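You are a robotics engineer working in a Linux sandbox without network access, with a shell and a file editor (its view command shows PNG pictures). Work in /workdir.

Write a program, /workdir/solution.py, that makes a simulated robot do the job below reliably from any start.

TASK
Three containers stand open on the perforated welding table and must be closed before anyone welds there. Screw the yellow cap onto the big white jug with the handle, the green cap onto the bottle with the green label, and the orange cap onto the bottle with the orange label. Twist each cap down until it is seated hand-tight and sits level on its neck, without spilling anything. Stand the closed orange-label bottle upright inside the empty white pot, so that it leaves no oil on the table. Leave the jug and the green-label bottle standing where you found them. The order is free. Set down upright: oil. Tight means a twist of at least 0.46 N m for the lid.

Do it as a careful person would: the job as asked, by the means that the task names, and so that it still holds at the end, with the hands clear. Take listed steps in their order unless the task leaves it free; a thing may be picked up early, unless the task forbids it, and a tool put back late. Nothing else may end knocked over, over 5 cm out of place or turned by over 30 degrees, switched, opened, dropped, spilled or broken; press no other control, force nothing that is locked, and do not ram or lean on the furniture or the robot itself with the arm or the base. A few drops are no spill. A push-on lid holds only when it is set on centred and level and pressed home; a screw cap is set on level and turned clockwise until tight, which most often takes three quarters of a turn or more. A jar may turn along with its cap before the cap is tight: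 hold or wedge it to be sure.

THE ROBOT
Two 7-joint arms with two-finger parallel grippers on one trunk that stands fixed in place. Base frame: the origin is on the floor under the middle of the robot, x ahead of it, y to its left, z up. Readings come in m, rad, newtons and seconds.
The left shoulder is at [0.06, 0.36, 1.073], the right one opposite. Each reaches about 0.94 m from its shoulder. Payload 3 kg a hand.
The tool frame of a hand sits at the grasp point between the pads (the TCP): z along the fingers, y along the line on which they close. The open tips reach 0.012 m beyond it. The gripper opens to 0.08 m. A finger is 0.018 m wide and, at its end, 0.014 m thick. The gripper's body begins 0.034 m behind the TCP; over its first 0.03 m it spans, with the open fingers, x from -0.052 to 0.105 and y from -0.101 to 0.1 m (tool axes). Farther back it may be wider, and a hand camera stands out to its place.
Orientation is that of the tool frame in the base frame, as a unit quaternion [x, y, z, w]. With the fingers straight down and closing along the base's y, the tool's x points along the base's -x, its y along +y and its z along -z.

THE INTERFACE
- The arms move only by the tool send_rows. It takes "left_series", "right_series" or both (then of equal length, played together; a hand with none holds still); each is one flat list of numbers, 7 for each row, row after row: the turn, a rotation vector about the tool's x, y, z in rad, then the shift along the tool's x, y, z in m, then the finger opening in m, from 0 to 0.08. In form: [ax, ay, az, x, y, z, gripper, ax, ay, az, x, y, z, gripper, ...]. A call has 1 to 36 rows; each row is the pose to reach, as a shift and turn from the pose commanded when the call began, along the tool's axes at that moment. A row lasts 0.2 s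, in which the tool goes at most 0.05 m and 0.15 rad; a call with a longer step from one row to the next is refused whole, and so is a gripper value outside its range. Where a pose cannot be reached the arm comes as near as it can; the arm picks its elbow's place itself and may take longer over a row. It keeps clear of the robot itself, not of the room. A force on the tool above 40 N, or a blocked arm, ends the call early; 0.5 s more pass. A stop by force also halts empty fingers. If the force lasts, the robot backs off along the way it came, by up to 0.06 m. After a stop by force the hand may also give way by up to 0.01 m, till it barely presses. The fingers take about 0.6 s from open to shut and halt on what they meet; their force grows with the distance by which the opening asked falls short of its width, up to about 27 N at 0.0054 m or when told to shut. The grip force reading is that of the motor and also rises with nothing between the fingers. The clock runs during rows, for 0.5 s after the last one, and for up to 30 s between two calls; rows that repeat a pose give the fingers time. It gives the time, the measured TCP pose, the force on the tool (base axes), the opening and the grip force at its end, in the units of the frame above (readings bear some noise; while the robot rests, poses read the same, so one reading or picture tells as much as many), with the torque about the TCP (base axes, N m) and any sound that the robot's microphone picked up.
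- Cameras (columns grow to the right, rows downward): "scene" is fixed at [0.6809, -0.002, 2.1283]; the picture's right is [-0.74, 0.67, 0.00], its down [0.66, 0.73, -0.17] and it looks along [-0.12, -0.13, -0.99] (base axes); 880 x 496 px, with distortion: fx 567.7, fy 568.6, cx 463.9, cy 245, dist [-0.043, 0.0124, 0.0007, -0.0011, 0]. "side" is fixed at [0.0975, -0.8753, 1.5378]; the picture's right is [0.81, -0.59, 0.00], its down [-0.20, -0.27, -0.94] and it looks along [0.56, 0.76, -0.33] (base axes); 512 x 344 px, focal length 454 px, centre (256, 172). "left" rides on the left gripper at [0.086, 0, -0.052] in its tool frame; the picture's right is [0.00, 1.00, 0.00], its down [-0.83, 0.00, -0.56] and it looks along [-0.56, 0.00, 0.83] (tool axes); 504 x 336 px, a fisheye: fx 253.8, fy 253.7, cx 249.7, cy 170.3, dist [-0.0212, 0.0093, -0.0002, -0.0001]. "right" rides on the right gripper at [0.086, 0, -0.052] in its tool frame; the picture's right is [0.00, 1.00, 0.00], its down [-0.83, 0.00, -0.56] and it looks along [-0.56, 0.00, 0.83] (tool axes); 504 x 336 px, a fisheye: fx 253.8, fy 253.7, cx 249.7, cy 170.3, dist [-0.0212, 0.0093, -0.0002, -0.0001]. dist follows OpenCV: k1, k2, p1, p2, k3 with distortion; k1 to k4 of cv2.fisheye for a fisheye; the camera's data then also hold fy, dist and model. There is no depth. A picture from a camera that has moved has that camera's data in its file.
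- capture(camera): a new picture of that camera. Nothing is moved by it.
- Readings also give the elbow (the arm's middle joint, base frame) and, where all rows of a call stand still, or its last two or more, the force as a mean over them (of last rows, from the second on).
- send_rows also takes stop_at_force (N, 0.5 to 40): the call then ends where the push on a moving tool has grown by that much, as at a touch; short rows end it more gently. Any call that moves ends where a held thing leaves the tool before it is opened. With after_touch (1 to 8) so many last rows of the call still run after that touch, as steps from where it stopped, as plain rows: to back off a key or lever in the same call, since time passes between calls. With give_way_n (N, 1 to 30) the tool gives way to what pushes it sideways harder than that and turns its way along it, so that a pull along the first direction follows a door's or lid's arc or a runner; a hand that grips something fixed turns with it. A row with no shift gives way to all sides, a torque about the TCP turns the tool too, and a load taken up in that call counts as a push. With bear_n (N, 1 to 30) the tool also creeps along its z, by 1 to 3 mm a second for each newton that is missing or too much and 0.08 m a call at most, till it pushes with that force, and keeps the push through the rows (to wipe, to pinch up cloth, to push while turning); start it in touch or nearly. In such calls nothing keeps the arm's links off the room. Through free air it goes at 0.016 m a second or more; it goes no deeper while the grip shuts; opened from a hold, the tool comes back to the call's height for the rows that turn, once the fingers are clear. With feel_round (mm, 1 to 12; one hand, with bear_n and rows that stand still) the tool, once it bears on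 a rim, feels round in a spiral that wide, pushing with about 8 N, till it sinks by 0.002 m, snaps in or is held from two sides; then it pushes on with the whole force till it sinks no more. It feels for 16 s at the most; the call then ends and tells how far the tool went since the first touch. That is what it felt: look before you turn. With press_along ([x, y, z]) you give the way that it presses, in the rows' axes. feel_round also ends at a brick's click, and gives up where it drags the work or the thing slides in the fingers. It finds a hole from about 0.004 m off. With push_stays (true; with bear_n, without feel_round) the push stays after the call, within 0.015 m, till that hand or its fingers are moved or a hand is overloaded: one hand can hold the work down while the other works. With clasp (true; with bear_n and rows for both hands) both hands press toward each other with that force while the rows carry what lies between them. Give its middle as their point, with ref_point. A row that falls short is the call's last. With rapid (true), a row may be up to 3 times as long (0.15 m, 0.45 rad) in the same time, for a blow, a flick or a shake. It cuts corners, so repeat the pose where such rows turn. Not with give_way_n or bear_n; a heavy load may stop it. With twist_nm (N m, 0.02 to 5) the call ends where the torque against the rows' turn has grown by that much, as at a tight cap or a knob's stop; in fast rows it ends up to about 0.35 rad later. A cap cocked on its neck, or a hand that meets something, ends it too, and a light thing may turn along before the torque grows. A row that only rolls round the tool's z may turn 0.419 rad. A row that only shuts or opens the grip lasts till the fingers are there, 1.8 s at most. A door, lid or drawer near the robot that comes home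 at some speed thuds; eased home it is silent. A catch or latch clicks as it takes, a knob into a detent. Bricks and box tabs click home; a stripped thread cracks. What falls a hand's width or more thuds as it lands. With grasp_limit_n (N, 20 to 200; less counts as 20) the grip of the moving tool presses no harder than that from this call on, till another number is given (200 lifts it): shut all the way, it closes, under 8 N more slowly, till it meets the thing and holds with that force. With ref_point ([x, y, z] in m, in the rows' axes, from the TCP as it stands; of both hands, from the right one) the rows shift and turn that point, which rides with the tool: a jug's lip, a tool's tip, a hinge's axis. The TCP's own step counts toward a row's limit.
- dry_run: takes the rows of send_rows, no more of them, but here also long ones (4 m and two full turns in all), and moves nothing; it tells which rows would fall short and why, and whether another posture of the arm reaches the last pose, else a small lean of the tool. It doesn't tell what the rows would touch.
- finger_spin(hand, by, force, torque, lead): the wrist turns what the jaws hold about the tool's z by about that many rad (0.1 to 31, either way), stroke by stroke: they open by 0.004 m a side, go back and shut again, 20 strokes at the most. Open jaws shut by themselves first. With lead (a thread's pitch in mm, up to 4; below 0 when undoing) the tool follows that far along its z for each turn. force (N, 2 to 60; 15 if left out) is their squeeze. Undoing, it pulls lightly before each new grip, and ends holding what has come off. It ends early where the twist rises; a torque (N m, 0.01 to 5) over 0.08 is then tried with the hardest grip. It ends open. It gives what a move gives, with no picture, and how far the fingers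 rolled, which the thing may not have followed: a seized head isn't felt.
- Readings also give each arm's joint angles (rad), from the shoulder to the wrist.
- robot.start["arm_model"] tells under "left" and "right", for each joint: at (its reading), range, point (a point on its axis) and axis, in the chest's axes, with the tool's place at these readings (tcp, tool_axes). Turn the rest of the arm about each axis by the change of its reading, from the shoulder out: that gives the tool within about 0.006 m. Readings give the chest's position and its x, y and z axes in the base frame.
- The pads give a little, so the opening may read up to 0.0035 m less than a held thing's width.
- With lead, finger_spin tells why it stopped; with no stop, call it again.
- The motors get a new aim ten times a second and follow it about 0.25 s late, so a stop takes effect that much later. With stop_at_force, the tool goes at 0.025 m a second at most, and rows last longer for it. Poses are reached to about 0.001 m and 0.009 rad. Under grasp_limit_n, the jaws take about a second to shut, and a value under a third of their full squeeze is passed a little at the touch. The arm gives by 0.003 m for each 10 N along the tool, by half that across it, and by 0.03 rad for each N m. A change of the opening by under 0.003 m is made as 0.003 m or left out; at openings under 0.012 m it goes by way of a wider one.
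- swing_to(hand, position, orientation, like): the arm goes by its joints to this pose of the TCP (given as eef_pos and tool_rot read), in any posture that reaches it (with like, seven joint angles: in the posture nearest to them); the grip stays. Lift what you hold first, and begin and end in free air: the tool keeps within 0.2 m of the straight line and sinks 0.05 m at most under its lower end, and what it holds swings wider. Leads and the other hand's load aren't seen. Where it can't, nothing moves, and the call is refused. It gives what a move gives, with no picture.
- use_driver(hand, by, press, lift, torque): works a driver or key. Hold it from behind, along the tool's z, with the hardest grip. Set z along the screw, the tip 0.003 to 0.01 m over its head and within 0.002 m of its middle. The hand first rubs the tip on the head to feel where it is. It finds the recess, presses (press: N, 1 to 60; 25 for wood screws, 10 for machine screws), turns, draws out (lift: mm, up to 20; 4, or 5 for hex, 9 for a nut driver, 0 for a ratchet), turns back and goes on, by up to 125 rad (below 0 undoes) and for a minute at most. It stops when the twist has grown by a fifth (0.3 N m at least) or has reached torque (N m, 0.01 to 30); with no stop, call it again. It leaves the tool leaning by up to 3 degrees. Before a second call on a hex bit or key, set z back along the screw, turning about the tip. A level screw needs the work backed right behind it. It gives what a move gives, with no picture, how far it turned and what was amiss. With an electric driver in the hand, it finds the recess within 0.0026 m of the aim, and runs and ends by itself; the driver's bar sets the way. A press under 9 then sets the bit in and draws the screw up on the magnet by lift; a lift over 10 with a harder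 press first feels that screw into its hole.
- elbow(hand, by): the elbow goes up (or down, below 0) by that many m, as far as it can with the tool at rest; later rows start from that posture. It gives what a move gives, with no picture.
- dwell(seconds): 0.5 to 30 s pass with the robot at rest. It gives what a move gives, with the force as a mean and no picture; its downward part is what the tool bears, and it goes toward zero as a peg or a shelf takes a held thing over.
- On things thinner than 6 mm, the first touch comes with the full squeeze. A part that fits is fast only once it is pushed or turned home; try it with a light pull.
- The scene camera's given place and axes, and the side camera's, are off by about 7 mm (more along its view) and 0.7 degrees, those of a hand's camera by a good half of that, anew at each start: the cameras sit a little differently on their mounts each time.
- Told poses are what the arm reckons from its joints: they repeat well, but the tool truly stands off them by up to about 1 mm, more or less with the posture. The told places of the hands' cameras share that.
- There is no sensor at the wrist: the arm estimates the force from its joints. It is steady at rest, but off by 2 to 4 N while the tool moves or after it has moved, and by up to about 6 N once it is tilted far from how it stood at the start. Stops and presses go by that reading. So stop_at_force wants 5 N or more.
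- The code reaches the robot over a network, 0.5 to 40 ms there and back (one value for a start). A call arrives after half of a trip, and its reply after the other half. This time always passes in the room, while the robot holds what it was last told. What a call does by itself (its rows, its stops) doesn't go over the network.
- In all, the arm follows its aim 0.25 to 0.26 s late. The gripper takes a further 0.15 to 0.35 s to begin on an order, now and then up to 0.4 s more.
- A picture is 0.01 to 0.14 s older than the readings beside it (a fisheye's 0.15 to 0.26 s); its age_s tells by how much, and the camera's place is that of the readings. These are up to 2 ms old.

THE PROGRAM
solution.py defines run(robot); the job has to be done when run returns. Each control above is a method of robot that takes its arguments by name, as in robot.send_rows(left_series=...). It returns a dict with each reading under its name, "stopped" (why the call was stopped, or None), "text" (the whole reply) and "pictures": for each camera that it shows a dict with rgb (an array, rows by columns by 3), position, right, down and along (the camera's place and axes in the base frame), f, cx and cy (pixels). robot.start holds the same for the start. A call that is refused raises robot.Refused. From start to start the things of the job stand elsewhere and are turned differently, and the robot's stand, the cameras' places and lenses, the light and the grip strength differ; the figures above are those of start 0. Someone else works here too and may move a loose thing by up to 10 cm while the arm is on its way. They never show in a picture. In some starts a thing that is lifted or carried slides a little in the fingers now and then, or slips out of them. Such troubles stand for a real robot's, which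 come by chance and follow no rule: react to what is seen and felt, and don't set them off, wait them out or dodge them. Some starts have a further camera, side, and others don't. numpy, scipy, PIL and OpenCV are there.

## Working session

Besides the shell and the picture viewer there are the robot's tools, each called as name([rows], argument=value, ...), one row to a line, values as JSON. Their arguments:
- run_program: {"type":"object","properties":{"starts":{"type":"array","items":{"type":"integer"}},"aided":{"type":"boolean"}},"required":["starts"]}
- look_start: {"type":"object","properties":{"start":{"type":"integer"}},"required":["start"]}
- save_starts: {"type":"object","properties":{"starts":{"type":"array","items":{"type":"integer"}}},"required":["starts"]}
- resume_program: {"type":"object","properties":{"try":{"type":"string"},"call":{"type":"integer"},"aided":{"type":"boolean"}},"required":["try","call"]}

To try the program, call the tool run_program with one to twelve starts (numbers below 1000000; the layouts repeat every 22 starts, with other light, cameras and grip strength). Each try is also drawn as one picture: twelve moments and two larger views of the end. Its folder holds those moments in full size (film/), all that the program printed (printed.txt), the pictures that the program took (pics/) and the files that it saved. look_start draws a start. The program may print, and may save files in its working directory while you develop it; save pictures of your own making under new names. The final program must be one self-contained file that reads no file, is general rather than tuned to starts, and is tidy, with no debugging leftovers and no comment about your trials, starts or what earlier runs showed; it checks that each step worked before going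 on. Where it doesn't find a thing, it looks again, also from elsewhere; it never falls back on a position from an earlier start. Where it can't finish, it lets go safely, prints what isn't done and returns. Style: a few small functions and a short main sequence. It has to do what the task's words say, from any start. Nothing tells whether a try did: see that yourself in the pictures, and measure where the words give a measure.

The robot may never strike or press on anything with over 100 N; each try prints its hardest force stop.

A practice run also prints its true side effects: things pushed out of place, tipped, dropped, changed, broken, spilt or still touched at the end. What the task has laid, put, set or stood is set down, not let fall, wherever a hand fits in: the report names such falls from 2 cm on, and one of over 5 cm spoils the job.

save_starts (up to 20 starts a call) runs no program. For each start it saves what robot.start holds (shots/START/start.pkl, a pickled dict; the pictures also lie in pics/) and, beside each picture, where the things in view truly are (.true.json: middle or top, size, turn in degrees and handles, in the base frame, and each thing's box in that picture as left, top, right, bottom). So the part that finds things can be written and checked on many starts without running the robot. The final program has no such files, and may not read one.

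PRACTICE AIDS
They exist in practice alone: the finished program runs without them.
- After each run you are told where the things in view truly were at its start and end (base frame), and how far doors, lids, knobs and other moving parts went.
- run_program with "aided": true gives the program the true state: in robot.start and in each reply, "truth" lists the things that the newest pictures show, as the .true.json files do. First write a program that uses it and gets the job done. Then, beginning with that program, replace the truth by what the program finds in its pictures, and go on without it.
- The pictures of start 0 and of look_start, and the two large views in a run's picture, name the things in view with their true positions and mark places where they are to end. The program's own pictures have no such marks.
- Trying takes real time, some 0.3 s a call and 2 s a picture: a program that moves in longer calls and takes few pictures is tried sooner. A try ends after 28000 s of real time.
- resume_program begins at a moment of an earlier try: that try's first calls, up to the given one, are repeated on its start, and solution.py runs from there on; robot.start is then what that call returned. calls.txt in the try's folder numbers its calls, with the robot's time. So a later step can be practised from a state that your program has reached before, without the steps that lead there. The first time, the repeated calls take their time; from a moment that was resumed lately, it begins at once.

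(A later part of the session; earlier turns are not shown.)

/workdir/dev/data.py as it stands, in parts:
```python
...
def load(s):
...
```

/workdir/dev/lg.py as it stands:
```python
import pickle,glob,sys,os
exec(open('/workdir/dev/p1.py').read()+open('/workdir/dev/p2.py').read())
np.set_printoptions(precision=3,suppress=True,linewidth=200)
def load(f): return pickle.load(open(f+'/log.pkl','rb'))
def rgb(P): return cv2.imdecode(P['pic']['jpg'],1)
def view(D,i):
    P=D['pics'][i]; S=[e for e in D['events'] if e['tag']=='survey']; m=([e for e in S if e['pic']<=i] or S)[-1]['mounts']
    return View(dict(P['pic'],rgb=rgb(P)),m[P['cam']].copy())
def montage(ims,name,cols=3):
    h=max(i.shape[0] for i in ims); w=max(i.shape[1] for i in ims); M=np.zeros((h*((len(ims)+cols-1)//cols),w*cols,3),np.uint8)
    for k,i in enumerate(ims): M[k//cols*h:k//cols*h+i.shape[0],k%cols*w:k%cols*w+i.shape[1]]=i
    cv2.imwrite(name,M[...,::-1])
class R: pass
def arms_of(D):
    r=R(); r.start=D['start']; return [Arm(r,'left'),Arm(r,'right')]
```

```bash
cd /workdir/dev; cat p2.py; cat tp.py; cat a15.py; cat fin.sh mk.sh; cat dbg.py
```

```text
# ---------------------------------------------------------------- seeing

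HUES = {'green': (165, 28), 'orange': (26, 13), 'yellow': (52, 17)}    # middle and half width, in degrees


class View:
    """A picture, as maps of darkness and of each colour, and the camera that took it."""

    def __init__(self, picture, mount):
        self.lens, self.mount = picture, mount
        self.told = np.array(picture['position']), np.array([picture[axis] for axis in ('right', 'down', 'along')]).T
        rgb = picture['rgb'].astype(np.float32)
        light = rgb.mean(2)
        grey = (light > 60) & (light < 235) & (np.ptp(rgb, axis=2) < 0.3 * light)
        rgb /= np.median(rgb[grey] / light[grey, None], axis=0)
        hue, saturation, value = cv2.split(cv2.cvtColor(rgb, cv2.COLOR_RGB2HSV))
        vivid = np.clip((saturation - 0.08) / 0.25, 0, 1) * np.clip(value / 20 - 1, 0, 1)
        self.colours = {name: vivid * np.clip((width - abs(hue - mid)) / 5, 0, 1)
                        for name, (mid, width) in HUES.items()}
        self.rgb, self.dark = rgb, -np.log(light + 15)
        self.clear = np.zeros_like(light)
        self.clear[4:-4, 4:-4] = 1
        if picture['model'] == 'fisheye':
            rows, columns = np.indices(light.shape)
            aside = abs(columns - picture['cx'])
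            self.clear[np.hypot(aside, rows - picture['cy']) > 265] = 0
            self.clear[(rows > 232) & (aside > 65) & (aside < rows - 80)] = 0    # the hand's own fingers

    @property
    def camera(self):
        """Its place and axes, corrected for the way in which it sits on its mount."""
        eye, axes = self.told
        return eye + axes @ self.mount[:3], axes @ Rotation.from_rotvec(self.mount[3:]).as_matrix()

    def pixels(self, points):
        (eye, axes), lens, k = self.camera, self.lens, self.lens['dist']
        x, y, z = np.moveaxis((points - eye) @ axes, -1, 0)
        aside = np.hypot(x, y) + 1e-9
        if lens['model'] == 'fisheye':
            angle = np.arctan2(aside, z)
            scale = angle * np.polyval([*k[::-1], 1], angle ** 2) / aside
        else:
            scale = np.polyval([k[1], k[0], 1], (aside / z) ** 2) / z
        columns, rows = x * scale * lens['f'] + lens['cx'], y * scale * lens['fy'] + lens['cy']
        return np.stack([columns, rows], -1).astype(np.float32)

    def shows(self, point):
        """Whether a point lies in the picture and is seen steeply enough to be measured."""
        ray = self.camera[0] - point
        return self.sample(self.clear, point[None, None])[0, 0] > 0 and ray[2] > 0.55 * np.linalg.norm(ray)

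    def sample(self, image, points):
        return cv2.remap(image, self.pixels(points), None, cv2.INTER_LINEAR, borderMode=cv2.BORDER_REPLICATE)


def band(inner, outer, step):
    """A kernel that averages over a ring, and the direction of each of its cells."""
    cells = np.arange(-int(outer / step) - 1, int(outer / step) + 2)
    spots = cells[:, None] + 1j * cells
    kernel = np.clip(abs(spots) - inner / step + 1, 0, 1) * np.clip(outer / step - abs(spots) + 1, 0, 1)
    return kernel / kernel.sum(), np.angle(spots)


def evidence(view, thing, places):
    """For a grid of places, how much the view speaks for each of the thing's marks there."""
    step, (radius, high) = places[1, 0, 0] - places[0, 0, 0], thing.top[-3:].mean(0)

    def plane(image, height):
        return view.sample(image, places + [0, 0, height]).astype(float)

    def mean(image, inner, outer):
        return cv2.filter2D(image, -1, band(inner, outer, step)[0])

    def circle(image, order, noise):
        slope = -(cv2.Sobel(image, -1, 0, 1) + 1j * cv2.Sobel(image, -1, 1, 0)) / 8
        slope = (slope / np.hypot(abs(slope), noise * step)) ** order
        kernel, angle = band(radius, radius, step)
        return (cv2.filter2D(slope.real, -1, kernel * np.cos(order * angle))
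                + cv2.filter2D(slope.imag, -1, kernel * np.sin(order * angle)))

    if thing.coloured:
        colour = plane(view.colours[thing.colour], high)
        return [mean(colour, 0, 0.8 * radius) - 1.5 * mean(colour, 1.5 * radius, 2 * radius)]
    dark = plane(view.dark, high)
    if not thing.cap:
        return [circle(dark, 2, 5)]
    if not thing.collar:
        body = np.clip(plane(view.dark, 0.2) - np.median(view.dark), -0.3, 0.3)
        mouth = mean(dark, 0, 0.8 * radius) - mean(dark, 1.2 * radius, 2 * radius)
        return [circle(dark, 1, 15), np.minimum(mouth, 0.6), 0.2 - mean(body, 0.03, 0.055)]
    collar = plane(view.colours[thing.colour], high - 0.016)
    return [circle(dark, 1, 15), mean(collar, 0.016, 0.018) - mean(collar, 0.026, 0.03)]


def search(views, thing, middle, reach, step):
    """The place within reach of a middle at which the views show the thing best, and how well."""
    edge = int(0.06 / step)
    counts = (int(far / step) + edge for far in np.broadcast_to(reach, 2))
    xs, ys = (step * np.arange(-count, count + 1) for count in counts)
    places = middle + np.dstack(np.broadcast_arrays(xs[:, None], ys, 0))
    tops, marks, weights = places + [0, 0, thing.height], 0, 0.1
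    for view in views:
        rays = view.camera[0] - tops
        weight = view.sample(view.clear, tops) * rays[..., 2] ** 2 / np.square(rays).sum(-1)
        marks += weight * np.array(evidence(view, thing, places))
        weights += weight
    score = cv2.GaussianBlur(np.maximum(marks / weights, 0).prod(0) ** (1 / len(marks)), (0, 0), 0.7)
    score, places = score[edge:-edge, edge:-edge], places[edge:-edge, edge:-edge]
    return places.reshape(-1, 3)[score.argmax()], score.max()


RING = np.array([[np.cos(angle), np.sin(angle), 0] for angle in np.linspace(0, 2 * np.pi, 60, endpoint=False)])


@dataclass
class Fit:
    """An outline laid over a picture, and the share of it that lies on edges."""
    place: np.ndarray
    tilt: float
    swell: float
    share: float


def edges(view, thing, line, normals, reach):
    """How many pixels outside each point of a line the thing's edge is seen, and how clearly."""
    offsets = np.arange(-reach - 1.5, reach + 1.5, 0.125, np.float32)

    def profiles(image, aside=0):
        return cv2.remap(image, line[:, None] + normals[:, None] * (offsets[:, None] + aside), None, cv2.INTER_LINEAR)

    rise = np.gradient(cv2.GaussianBlur(profiles(view.rgb), (0, 0), 4, sigmaY=0.5), axis=1)
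    edge = np.linalg.norm(rise, axis=2)
    if thing.coloured:
        colour = view.colours[thing.colour]
        edge *= np.clip(2 * (profiles(colour, -2) - profiles(colour, 2)), 0.1, 1)
    elif thing.cap:
        edge *= rise.sum(2) > 0
    found = offsets[edge.argmax(1)]
    return found, np.clip(edge.max(1) / (np.median(edge.max(1)) + 0.1), 0, 1) * (abs(found) < offsets[-2])


def trace(view, thing, place, hinge=None):
    """Fits the outline of a thing that stands, or of one that can sink and tilt between jaws along a hinge."""
    middle = np.array([0, 0, thing.top[:, 1].mean()])
    rings = np.concatenate([np.c_[radius * RING + [0, 0, height] - middle, RING] for radius, height in thing.top])
    pixel = np.linalg.norm(view.camera[0] - place - middle) / view.lens['f']
    values, steps, reaches = np.r_[place, 0, 0], np.diag([1.0, 1, 1, 50, 1]), [0.003, 0.0015, 0.0007]
    if hinge is None:
        steps, hinge = steps[[0, 1, 4]], np.zeros(3)
    else:
        steps, reaches = np.array([[*hinge, 0, 0], *steps[2:]]), [0.008, *reaches]

    def project(spots, values):
        turn = Rotation.from_rotvec(values[3] * hinge)
        return view.pixels(values[:3] + middle + turn.apply(spots[:, :3] + values[4] * spots[:, 3:]))

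    for reach in np.divide(reaches, pixel):
        corners = project(rings, values)
        hull = cv2.convexHull(corners, returnPoints=False).ravel()
        hull = np.r_[hull, hull[0]]
        run = np.r_[0, np.linalg.norm(np.diff(corners[hull], axis=0), axis=1).cumsum()]
        spots = interp1d(run, rings[hull], axis=0)(np.linspace(0, run[-1], 80, endpoint=False))
        line = project(spots, values)
        normals = (np.roll(line, -1, 0) - np.roll(line, 1, 0))[:, ::-1] * np.float32([1, -1])
        normals /= np.linalg.norm(normals, axis=1, keepdims=True)
        found, clarity = edges(view, thing, line, normals, reach)
        rates = np.stack([((project(spots, values + pixel * step) - line) * normals).sum(1) for step in steps], 1)
        moves = least_squares(lambda moves: np.r_[clarity * (rates @ moves - found), 0.01 * moves],
                              np.zeros(len(steps)), loss='cauchy', f_scale=max(0.5, 0.1 * reach)).x
        values = values + pixel * moves @ steps
    share = np.mean(clarity * (abs(rates @ moves - found) < 0.7)) * (abs(values[4]) < 0.0012 + pixel)
    return Fit(values[:3], *values[3:], share)


def locate(view, thing, near, reach):
    """Where a view shows a thing that stands within reach of a place."""
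    place, _ = search([view], thing, near, reach, 0.002)
    away = (place - view.camera[0]) * [1, 1, 0] / (view.camera[0][2] - place[2] - thing.height)
    fits = [trace(view, thing, start) for start in (place, place + 0.009 * away, near)]
    return max(fits, key=lambda fit: fit.share - 0.3 * np.linalg.norm(fit.place - near) / reach)


def is_upturned(view, cap):
    """Whether a cap shows a bright rim round a dark inside, rather than an even top."""
    rim, inside = (view.sample(view.dark, cap.place + [0, 0, cap.height] + np.multiply.outer(cap.radius - insets, RING))
                   for insets in (np.array([0.0008, 0.0016, 0.0024]), np.array([0.005, 0.006])))
    return np.median(inside.mean(0) - rim.min(0)) > 0.42


def box_yaw(views, thing):
    """The turn of a box-shaped thing, to within half a turn, from the edges of its foot and its shoulders."""
    radius, _, length, width = thing.shape[0]
    along, yaws = np.linspace(-0.9, 0.9, 12), np.radians(np.arange(0, 180, 2))
    half = np.r_[length + radius + 1j * width * along, length * along + 1j * (width + radius)]
    turns = np.exp(1j * yaws)[:, None]
    spots, normals, score = np.r_[half, -half] * turns, np.repeat([1, 1j, -1, -1j], 12) * turns, 0
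    for view, height in product(views, (0, 0.12, 0.21)):
        inner, outer = (thing.place + np.dstack([side.real, side.imag, np.full(side.shape, height)])
                        for side in (spots - 0.003 * normals, spots + 0.003 * normals))
        contrast = np.linalg.norm(view.sample(view.rgb, inner) - view.sample(view.rgb, outer), axis=2)
        facing = ((outer - inner) * (view.camera[0] - outer)).sum(2) > 0
        weight = view.sample(view.clear, outer) * (~facing / 2 if height else facing)
        score += (np.minimum(contrast, 30) * weight).sum(1)
    return yaws[score.argmax()]


@dataclass
class Sighting:
    """A line of sight, in a camera's own axes, to a spot at a known height."""
    spot: object
    height: float
    line: np.ndarray
    noise: float
    told: tuple
    mount: np.ndarray


def sighting(view, spot, point):
    line = (point - view.camera[0]) @ view.camera[1]
    noise = np.hypot(0.0003, 0.2 * np.linalg.norm(line) / view.lens['f'])
    return Sighting(spot, point[2], line, noise, view.told, view.mount)


def calibrate(sightings):
    """Corrects the cameras' mounts, so that the lines of sight to each spot meet; gives where they do."""
    mounts = {id(seen.mount): seen.mount for seen in sightings}
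    spots = list(dict.fromkeys(seen.spot for seen in sightings))
    rows, wanted = [], []
    for seen in sightings:
        (eye, axes), line = seen.told, seen.line
        across = (np.eye(3) - np.outer(line, line) / (line @ line)) / seen.noise
        row = np.zeros((3, 6 * len(mounts) + 2 * len(spots)))
        row[:, 6 * list(mounts).index(id(seen.mount)):][:, :6] = across @ np.c_[-np.eye(3), np.cross(np.eye(3), line)]
        row[:, 6 * len(mounts) + 2 * spots.index(seen.spot):][:, :2] = across @ axes.T[:, :2]
        rows.append(row)
        wanted.append(across @ axes.T @ (eye - [0, 0, seen.height]))
    rows, wanted, trust = np.array(rows), np.array(wanted), np.ones(len(rows))
    prior = np.diag(np.r_[np.tile([0.005] * 3 + [0.008] * 3, len(mounts)), np.full(2 * len(spots), 100)] ** -2)
    for _ in range(6):
        weighted = (rows * trust[:, None, None]).reshape(-1, len(prior)).T
        best = np.linalg.solve(weighted @ rows.reshape(-1, len(prior)) + prior, weighted @ wanted.ravel())
        trust = 1 / (1 + np.square(rows @ best - wanted).sum(1) / 4)
    for mount, values in zip(mounts.values(), best[:6 * len(mounts)].reshape(-1, 6)):
        mount[:] = values
    return dict(zip(spots, best[6 * len(mounts):].reshape(-1, 2)))
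import sys,time,data,numpy as np
exec(open('p1.py').read())
class R: pass
Arm.can_follow=lambda s,p:True
def setup(s,jit=None):
    D=data.load(s); T=D['T']; r=R(); r.start=D['start']
    arms=[Arm(r,'left'),Arm(r,'right')]
    jug,oil,cool,pot=job_things()
    for t in (jug,oil,cool,pot,jug.cap,oil.cap,cool.cap): t.place=np.array([*T[t.name],TABLE])
    jug.yaw=T['jugyaw']
    return arms,jug,oil,cool,pot
def d(p,i=2): return 'NONE' if not p else f'{p.arm.side[0]}{np.degrees(p.path[i,3]):.0f}/{np.degrees(p.path[i,4]):.0f}({p.merit*1000:.0f})'
def sim(arms,jug,oil,cool,pot):
    things=[jug,oil,cool,pot,jug.cap,oil.cap,cool.cap]; floor=Delaunay([t.place[:2] for t in things]); out=''
    oth=lambda *ex:[t for t in things if t not in ex]
    for v in (jug,oil,cool):
        home=v.place.copy(); out+=' |'
        for spot in [v.place,*free_spots(v.place,v.radius,oth(v),floor)]:
            if plan_closing(arms,v,spot,oth(v)):
                if spot is v.place: break
                p=v.collar and plan_carry(arms,v,spot,0.012,oth(v))
                if p: out+=f' mv{np.round((spot-home)[:2]*100).astype(int)} '+d(p); break
        else: out+=' NOSPOT'; continue
        v.place=spot
        out+=' c:'+d(plan_carry(arms,v.cap,spot+[0,0,v.seat],HOVER,oth(v.cap))); things.remove(v.cap)
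        tw,ho=plan_closing(arms,v,spot,oth(v)); out+=' t:'+d(tw)+(' h:'+d(ho) if ho else ''); v.tight=v.capped=True
        if v is oil: out+=' pot:'+d(plan_carry(arms,v,pot.place+[0,0,.004],0.095,oth(v))); v.place=pot.place.copy()
        elif spot is not home and np.any(spot!=home): out+=' back:'+d(plan_carry(arms,v,home,0.012,oth(v))); v.place=home
    return out
if __name__=='__main__':
  for s in map(int,sys.argv[1:]):
    t0=time.time(); o=sim(*setup(s)); print(f'{s:2d}',o,f'{time.time()-t0:.0f}s',flush=True)
from lg import *
rows=[]; other=[]
for f in sorted(glob.glob('/workdir/runs/0[23]*_start*/log.pkl')):
    if int(f.split('/')[-2][:3])<27: continue
    D=load(f[:-8])
    if 'events' not in D: continue
    E=D['events']; hp=set()
    for i,e in enumerate(E):
        if e['tag']=='hold' and e['pic']+1<len(D['pics']):
            s=e['arm']; r0,r1=D['pics'][e['pic']]['read'],D['pics'][e['pic']+1]['read']; hp|={(e['pic'],s),(e['pic']+1,s)}
            rows.append((r1[s+'_joint angles'][5],f.split('/')[-2],e['name'][:3],s,'look',np.array(r0[s+'_joint angles']),r0[s+'_elbow'][2],'hold',np.array(r1[s+'_joint angles']),r1[s+'_elbow'][2]))
    for i,P in enumerate(D['pics']):
        s=P['cam']
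        if s!='scene' and (i,s) not in hp and P['read']: other.append((P['read'][s+'_elbow'][2],f.split('/')[-2],i,s,np.array(P['read'][s+'_joint angles']),np.array(P['read'][s+'_eef_pos'])))
np.set_printoptions(precision=2)
print(len(rows))
for r in sorted(rows,key=lambda r:r[0])[:14]: print(*r[1:])
print('lowest elbows in holds')
for r in sorted(rows,key=lambda r:r[-1])[:6]: print(*r[1:])
print('largest |q3|')
for r in sorted(rows,key=lambda r:-abs(r[-2][2]))[:5]: print(*r[1:])
print('others',len(other))
for r in sorted(other,key=lambda r:r[0])[:5]: print(*r)
for r in sorted(other,key=lambda r:-abs(r[4][2]))[:5]: print(*r)
for r in sorted(other,key=lambda r:r[4][5])[:5]: print(*r)
cd /workdir/dev; cat p1.py p2.py p3.py | grep -v '^ *LOG(' > ../solution.py; python3 -m py_compile ../solution.py && wc -l ../solution.py; grep -n 'LOG\|truth\|open(' ../solution.py; awk 'length>120{print FILENAME": "FNR": "length}' ../solution.py
cd /workdir/dev; cat p1.py p2.py p3.py $1 dbg.py > ../solution.py; python3 -m py_compile ../solution.py && wc -l ../solution.py


# ================================================================ development wrapper
import pickle, traceback, time
EVENTS=[]; PICS=[]; STATE={'t':0,'n':0}
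def LOG(tag, thing, **kw):
    if tag=='survey':
        kw=dict(places={t.name:t.place for t in thing.things()},yaw=thing.jug.yaw,mounts={k:v.copy() for k,v in thing.mounts.items()},capped=[v.capped for v in thing.vessels])
    for k,v in list(kw.items()):
        if isinstance(v,Fit): kw[k]=dict(v.__dict__)
    EVENTS.append(dict(tag=tag,name=getattr(thing,'name',getattr(thing,'side','')),t=STATE['t'],call=STATE['n'],pic=len(PICS)-1,was=getattr(thing,'place',None),**kw))
class Spy:
    def __init__(s,robot): s.r=robot
    def __getattr__(s,k):
        f=getattr(s.r,k)
        if k in('start','Refused'): return f
        def call(**kw):
            r=f(**kw); STATE['n']+=1; STATE['t']=r.get('time_s',STATE['t'])
            if k=='capture':
                p=dict(r['pictures'][kw['camera']]); p['jpg']=cv2.imencode('.png',p.pop('rgb'))[1]
                PICS.append(dict(cam=kw['camera'],pic=p,truth=r.get('truth'),read=STATE.get('read'),t=STATE['t']))
            else: STATE['read']={a:b for a,b in r.items() if a.startswith(('left_','right_'))}
            t=r.get('text',''); i=t.lower().find('sound')
            if r.get('stopped') and kw.get('stop_at_force')!=6 or i>=0:
                side='left' if 'left_series' in kw else 'right'
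                LOG('stop',None,why=r.get('stopped'),pos=r.get(side+'_eef_pos'),force=r.get(side+'_contact_force'),sound=t[i:i+80] if i>=0 else '')
            return r
        return call
job=run
def run(robot):
    try: (globals().get('experiment') or job)(Spy(robot))
    except Exception: print(traceback.format_exc()[-900:])
    print('t',STATE['t'],'cpu',round(time.process_time()))
    pickle.dump(dict(events=EVENTS,pics=PICS,start={k:v for k,v in robot.start.items() if k!='pictures'}),open('log.pkl','wb'))
```

```bash
cd /workdir; ls runs | tail -40; cat runs/040_start207/printed.txt; ls runs/040_start207; ls shots | head -50
```

```text
037_start130
037_start131
038_start132
038_start133
038_start134
038_start135
038_start136
038_start137
038_start138
038_start139
038_start140
038_start141
038_start142
038_start147
039_start133
039_start135
039_start138
039_start141
039_start150
039_start151
039_start152
039_start153
039_start154
039_start156
039_start158
039_start159
040_start200
040_start201
040_start202
040_start203
040_start204
040_start205
040_start206
040_start207
040_start208
040_start209
040_start210
040_start211
041_start207
042_start207
The jug is closed with 0.68 N m.
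Setback: the right arm did not get through: stopped in row 6 (right hand): the held thing left the tool; the commanded pose is now the measured one
Setback: the left arm did not get through: stopped in row 4 (left hand): the held thing left the tool; the commanded pose is now the measured one
Setback: the left arm did not get through: stopped in row 2 (left hand): the arm was blocked (forearm on something outside); the commanded pose is now the measured one
Setback: the left arm did not get through: stopped in row 6 (left hand): the held thing left the tool; the commanded pose is now the measured one
The orange-label bottle is closed with 0.72 N m.
The green-label bottle is closed with 0.68 N m.
calls.txt
film
film.png
pics
printed.txt
solution.py
0
1
10
11
12
13
14
15
16
17
18
19
2
20
21
22
23
24
25
26
27
28
29
3
30
31
32
33
34
35
36
37
38
39
4
5
6
7
8
9
```

```bash
cd /workdir/dev; sed -i "s/if s!='scene' and/if s in ('left','right') and/" a15.py; OMP_NUM_THREADS=1 python3 a15.py 2>&1 | tail -50; sed -n 335,365p ../runs/040_start207/calls.txt | cut -c1-260; cat ../runs/041_start207/printed.txt ../runs/042_start207/printed.txt
```

```text
105
038_start140 gre right look [ 0.84  0.66 -0.16  0.84 -0.29  0.97 -2.57] 1.2729 hold [ 1.55  1.41 -1.5   1.29 -1.77  0.01  0.02] 1.119
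039_start133 gre right look [ 0.73  0.54 -0.07  1.02 -0.34  0.89 -2.59] 1.3011 hold [ 1.32  0.83 -0.82  1.52 -2.3   0.49 -0.16] 1.2461
036_start120 ora right look [ 0.83  0.51 -0.29  1.07 -0.35  0.95 -2.4 ] 1.3101 hold [ 1.33  0.87 -0.88  1.59 -1.93  0.56 -0.4 ] 1.237
038_start135 gre right look [ 0.79  0.29 -0.24  1.42 -0.23  0.7  -2.7 ] 1.353 hold [ 1.23  0.59 -0.72  1.8  -2.59  0.65 -0.06] 1.2999
038_start141 ora left look [ 0.5   0.69  0.28  0.79 -0.54  0.99 -2.61] 1.2651 hold [ 0.88  0.74 -0.3   1.47 -2.46  0.65 -0.34] 1.2517
030_start122 gre right look [ 0.5   0.59  0.28  0.95 -0.56  0.93 -2.55] 1.2909 hold [ 0.89  0.68 -0.28  1.52 -2.45  0.66 -0.39] 1.269
030_start121 ora right look [ 0.7   0.23 -0.08  1.49 -0.37  0.72 -2.58] 1.3619 hold [ 1.04  0.5  -0.41  1.89 -2.54  0.79 -0.23] 1.3131
038_start132 ora left look [ 0.61  0.61  0.33  0.93 -0.68  1.01 -2.4 ] 1.288 hold [ 0.93  0.68 -0.14  1.56 -2.32  0.8  -0.54] 1.2661
038_start136 gre right look [ 0.48  0.21  0.13  1.51 -0.41  0.71 -2.59] 1.3639 hold [ 0.74  0.42 -0.12  1.92 -2.62  0.82 -0.31] 1.3282
038_start142 gre right look [ 0.71  0.71  0.35  0.75 -0.74  1.12 -2.37] 1.2631 hold [ 0.95  0.69 -0.09  1.51 -2.23  0.83 -0.65] 1.265
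030_start120 gre right look [ 0.71  0.7   0.35  0.76 -0.73  1.11 -2.37] 1.264 hold [ 0.96  0.7  -0.09  1.5  -2.22  0.83 -0.66] 1.262
038_start142 ora right look [ 0.58  0.5   0.1   1.06 -0.59  1.   -2.31] 1.3102 hold [ 0.93  0.66 -0.32  1.63 -2.15  0.83 -0.55] 1.2739
039_start156 ora left look [ 0.65  0.63  0.34  0.89 -0.71  1.05 -2.36] 1.2831 hold [ 0.92  0.69 -0.08  1.55 -2.3   0.83 -0.58] 1.265
038_start134 ora left look [ 0.66  0.63  0.34  0.89 -0.72  1.06 -2.36] 1.2819 hold [ 0.93  0.7  -0.08  1.54 -2.28  0.84 -0.6 ] 1.2631
lowest elbows in holds
038_start140 gre right look [ 0.84  0.66 -0.16  0.84 -0.29  0.97 -2.57] 1.2729 hold [ 1.55  1.41 -1.5   1.29 -1.77  0.01  0.02] 1.119
036_start120 ora right look [ 0.83  0.51 -0.29  1.07 -0.35  0.95 -2.4 ] 1.3101 hold [ 1.33  0.87 -0.88  1.59 -1.93  0.56 -0.4 ] 1.237
039_start133 gre right look [ 0.73  0.54 -0.07  1.02 -0.34  0.89 -2.59] 1.3011 hold [ 1.32  0.83 -0.82  1.52 -2.3   0.49 -0.16] 1.2461
036_start130 ora left look [0.23 0.48 0.18 0.98 0.7  1.75 1.55] 1.3148 hold [0.03 0.76 0.29 1.51 1.24 1.67 0.9 ] 1.2468
030_start128 ora left look [ 0.73  0.63  0.19  0.78 -0.87  1.56 -1.82] 1.2802 hold [ 0.93  0.75 -0.04  1.49 -1.64  1.43 -0.89] 1.248
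030_start129 ora left look [ 0.89  0.59 -0.15  0.88 -0.59  1.29 -2.04] 1.2889 hold [ 1.25  0.78 -0.52  1.56 -1.61  1.   -0.79] 1.249
largest |q3|
038_start140 gre right look [ 0.84  0.66 -0.16  0.84 -0.29  0.97 -2.57] 1.2729 hold [ 1.55  1.41 -1.5   1.29 -1.77  0.01  0.02] 1.119
036_start120 ora right look [ 0.83  0.51 -0.29  1.07 -0.35  0.95 -2.4 ] 1.3101 hold [ 1.33  0.87 -0.88  1.59 -1.93  0.56 -0.4 ] 1.237
039_start133 gre right look [ 0.73  0.54 -0.07  1.02 -0.34  0.89 -2.59] 1.3011 hold [ 1.32  0.83 -0.82  1.52 -2.3   0.49 -0.16] 1.2461
038_start135 gre right look [ 0.79  0.29 -0.24  1.42 -0.23  0.7  -2.7 ] 1.353 hold [ 1.23  0.59 -0.72  1.8  -2.59  0.65 -0.06] 1.2999
030_start128 gre right look [ 0.94  0.48 -0.28  1.08 -0.53  1.17 -2.06] 1.3171 hold [ 1.26  0.68 -0.55  1.67 -1.67  0.99 -0.76] 1.2749
others 3765
1.2278 039_start151 9 left [ 0.75  0.84  0.43  1.   -0.31  1.36  0.23] [ 0.48 -0.28  1.02]
1.2599 039_start154 26 left [ 0.73  0.71  0.2   0.79  0.03  1.52 -0.87] [ 0.54 -0.22  1.18]
1.2638 039_start135 9 left [ 0.66  0.71  0.43  1.22 -0.29  1.27  0.39] [ 0.49 -0.24  1.02]
1.2659 039_start141 10 right [ 0.25  0.68 -0.04  1.2   0.03  1.26 -0.32] [ 0.78 -0.2   1.02]
1.267 038_start141 25 left [ 0.48  0.68  0.14  1.04  0.14  0.83 -0.38] [ 0.76 -0.11  1.17]
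1.3789 039_start156 12 right [ 1.57 -0.23 -1.66  1.49 -0.23  1.62 -2.2 ] [ 0.6  -0.51  1.27]
1.3873 030_start129 12 right [ 1.26 -0.19 -1.31  1.58 -0.18  1.61 -2.41] [ 0.59 -0.46  1.27]
1.3859 037_start129 11 right [ 1.26 -0.23 -1.29  1.6  -0.23  1.6  -2.37] [ 0.59 -0.46  1.27]
1.3899 039_start151 12 right [ 1.08 -0.13 -1.18  1.6  -0.12  1.6  -2.46] [ 0.59 -0.46  1.27]
1.3781 027_start69 12 right [ 1.11 -0.38 -1.16  1.66 -0.36  1.64 -2.14] [ 0.55 -0.52  1.27]
1.387 028_start73 65 right [ 0.59  0.02  0.19  2.52  0.48  0.22 -0.72] [0.45 0.   0.95]
1.3869 028_start73 32 right [ 0.59  0.02  0.19  2.51  0.49  0.23 -0.73] [0.45 0.   0.96]
1.387 029_start95 14 right [ 0.56  0.03  0.22  2.51  0.47  0.23 -0.71] [0.45 0.   0.96]
1.39 038_start135 66 right [ 0.88 -0.01 -0.19  2.38  0.22  0.35 -0.37] [0.5  0.   1.02]
1.3849 039_start138 20 right [ 0.31  0.05  0.11  2.31  0.1   0.37 -0.19] [ 0.6  -0.12  1.02]
335 390.1 s send_rows
336 391.1 s dwell
337 393.2 s send_rows
338 394.3 s send_rows
339 395.3 s dwell
340 396.0 s send_rows
341 396.8 s send_rows
342 398.1 s send_rows
343 400.8 s send_rows
344 403.9 s send_rows
345 407.6 s send_rows
346 408.6 s dwell
347 408.6 s capture
348 410.6 s send_rows
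349 411.7 s send_rows
350 412.9 s send_rows
351 415.5 s send_rows
352 416.5 s dwell
353 417.2 s send_rows
354 418.2 s dwell
355 418.9 s send_rows
356 420.6 s send_rows
357 421.5 s send_rows
358 423.5 s send_rows
359 426.8 s send_rows
360 429.8 s send_rows
361 429.8 s capture
362 430.9 s dwell
363 430.9 s capture
364 433.2 s send_rows
365 434.2 s dwell
time_s: 415.5
left_eef_pos: [0.7531, -0.109, 1.0598]
left_tool_rot: [0.698, -0.091, 0.705, 0.093]
left_contact_force: [2.1, -1.3, 2.7]
left_wrist_torque: [-0.2, 0.47, 0.24]
left_gripper_width: 0.08
left_grasp_force: 0.1
left_joint angles: [1.431, 1.688, -1.693, 1.569, -0.147, -0.4, -1.278]
left_elbow: [0.1852, 0.06, 1.046]
right_eef_pos: [0.3599, -0.3296, 1.401]
right_tool_rot: [-0.176, 0.983, 0.0
{'time_s': 415.5, 'left_eef_pos': [0.753, -0.109, 1.06], 'left_tool_rot': [0.698, -0.091, 0.705, 0.093], 'left_contact_force': [2.1, -1.3, 2.7], 'left_wrist_torque': [-0.2, 0.47, 0.24], 'left_gripper_width': 0.08, 'left_grasp_force': 0.1, 'left_joint angles': [1.431, 1.688, -1.693, 1.569, -0.147, -0.4, -1.278], 'left_elbow': [0.185, 0.06, 1.046]} stopped in row 2 (left hand): the arm was blocked (forearm on something outside); the commanded pose is now the measured one
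True
{'time_s': 416.6, 'left_eef_pos': [0.753, -0.109, 1.098], 'left_tool_rot': [0.698, -0.091, 0.704, 0.093], 'left_contact_force': [2.0, -2.2, 1.3], 'left_wrist_torque': [-0.31, 0.18, 0.21], 'left_gripper_width': 0.08, 'left_grasp_force': 0.1, 'left_joint angles': [1.431, 1.585, -1.682, 1.562, -0.229, -0.405, -1.304], 'left_elbow': [0.185, 0.058, 1.078]} None
{'time_s': 417.5, 'left_eef_pos': [0.752, -0.109, 1.138], 'left_tool_rot': [0.699, -0.092, 0.703, 0.093], 'left_contact_force': [2.6, -1.1, 1.1], 'left_wrist_torque': [-0.31, 0.13, 0.17], 'left_gripper_width': 0.08, 'left_grasp_force': 0.0, 'left_joint angles': [1.429, 1.475, -1.669, 1.545, -0.314, -0.398, -1.328], 'left_elbow': [0.186, 0.061, 1.111]} None
{'time_s': 418.4, 'left_eef_pos': [0.752, -0.109, 1.178], 'left_tool_rot': [0.699, -0.092, 0.703, 0.093], 'left_contact_force': [2.7, -0.8, 1.0], 'left_wrist_torque': [-0.26, 0.19, 0.17], 'left_gripper_width': 0.08, 'left_grasp_force': 0.1, 'left_joint angles': [1.422, 1.36, -1.646, 1.511, -0.405, -0.375, -1.356], 'left_elbow': [0.187, 0.068, 1.145]} None
{'time_s': 419.3, 'left_eef_pos': [0.752, -0.109, 1.219], 'left_tool_rot': [0.698, -0.092, 0.704, 0.093], 'left_contact_force': [2.9, -2.6, 0.3], 'left_wrist_torque': [-0.35, 0.05, 0.39], 'left_gripper_width': 0.08, 'left_grasp_force': 0.0, 'left_joint angles': [1.414, 1.234, -1.607, 1.468, -0.501, -0.337, -1.389], 'left_elbow': [0.188, 0.079, 1.18]} None
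416.8 [ 0.751 -0.109  1.187] [ 1.42  1.33 -1.64  1.51 -0.42 -0.37 -1.36] [0.186 0.069 1.153] None
419.5 [ 0.752 -0.109  1.186] [ 1.2   0.95 -0.76  1.34  0.89 -0.48 -3.34] [0.217 0.108 1.209] None
-0.07, -0.384, 1.372]
chest position: [-0.0001, -0.0001, 1.0729]
chest axes: [[1.0, 0.0, 0.0001], [0.0, 1.0, 0.0], [-0.0001, 0.0, 1.0]]
hardest press of base, trunk or arm so far: 44 N
stops so far: 1
420.5 [ 0.752 -0.109  1.186] [ 1.12  0.91 -0.6   1.3   0.94 -0.52 -3.5 ] [0.228 0.118 1.214] None
w: [-0.07, -0.384, 1.372]
chest position: [0.0, -0.0002, 1.0729]
chest axes: [[1.0, 0.0, 0.0], [0.0, 1.0, 0.0001], [0.0, -0.0001, 1.0]]
hardest press of base, trunk or arm so far: 44 N
stops so far: 1
422.4 [ 0.751 -0.109  1.306] [ 1.35  0.97 -1.14  1.25  1.   -0.16 -3.27] [0.195 0.103 1.222] None
428.0 [ 0.753 -0.108  1.306] [ 0.84  0.53 -0.4   1.19 -1.84  0.23 -1.09] [0.233 0.213 1.308] None
```

```bash
cd /workdir/dev; python3 - <<'E'
import data,numpy as np
D=data.load(9); m=D['start']['arm_model']['left']
print(np.array(m['range']))
print({k:np.round(v,3) for k,v in D['T'].items()})
E
ls; tail -60 ../runs/042_start207/solution.py | head -50
```

```text
[[-2.86234  2.86234]
 [-1.72788  1.72788]
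 [-2.86234  2.86234]
 [ 0.10472  3.03687]
 [-2.86234  2.86234]
 [-0.57596  3.12414]
 [-3.64774  2.07694]]
{'jug': array([ 0.709, -0.525]), 'jugyaw': np.float64(-0.244), 'green-label bottle': array([0.753, 0.046]), 'orange-label bottle': array([ 0.818, -0.092]), 'pot': array([0.686, 0.352]), 'green cap': array([0.6, 0. ]), 'orange cap': array([ 0.6 , -0.12]), 'yellow cap': array([ 0.59, -0.24])}
R.npy
a1.py
a10.py
a11.py
a12.py
a13.py
a14.py
a15.py
a2.py
a3.py
a4.py
a5.py
a6.py
a7.py
a8.py
a9.py
c1.py
cam.py
data.py
dbg.py
e1.py
e10.py
e11.py
e12.py
e13.py
e14.py
e15.py
e2.py
e20.py
e21.py
e22.py
e22s.py
e23.py
e24.py
e25.py
e26.py
e27.py
e28.py
e29.py
e3.py
e30.py
e4.py
e5.py
e6.py
e7.py
e8.py
e9.py
fin.sh
final_v1.py
fix.py
jugviews.pkl
kin.py
kin2.py
lg.py
lib0.py
m.png
m1.png
m2.png
mk.sh
mont.py
mounts.pkl
o1.txt
o2.txt
off.py
p1.py
p1_038.py
p1_old.py
p2.py
p2_old.py
p3.py
p3_038.py
p3a.py
rec44.pkl
rec55.pkl
rep.py
spy.py
t1.py
t10.py
t11.py
t12.py
t13.py
t14.py
t15.py
t16.py
t17.py
t18.py
t2.py
t20.py
t21.py
t22.py
t23.py
t24.py
t25.py
t3.py
t4.py
t5.py
t6.py
t7.py
t8.py
t9.py
tab.py
tp.py
v1.py
v2.py
v3.py
v4.py
v5.py
v6.py
v7.py
v8.py
import numpy as np
def show(r):
    print(r['time_s'],np.round(r['left_eef_pos'],3),np.round(r['left_joint angles'],2),np.round(r['left_elbow'],3), r.get('stopped'))
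def run(robot):
    show(robot.send_rows(left_series=[v for x in (0.03,0.06,0.09,0.128) for v in (0,0,0,x,0,0,0.08)]))
    for _ in range(2):
        r=robot.elbow(hand='left',by=0.25); show(r); print(r['text'][-200:])
    show(robot.send_rows(left_series=[v for x in (0.04,0.08,0.12) for v in (0,0,0,x,0,0,0.08)]))
    r=robot.dwell(seconds=0.5)
    show(robot.swing_to(hand='left',position=list(r['left_eef_pos']),orientation=list(r['left_tool_rot']),like=[0.868,0.749,-0.297,1.456,-2.477,0.641,-0.345]))
```

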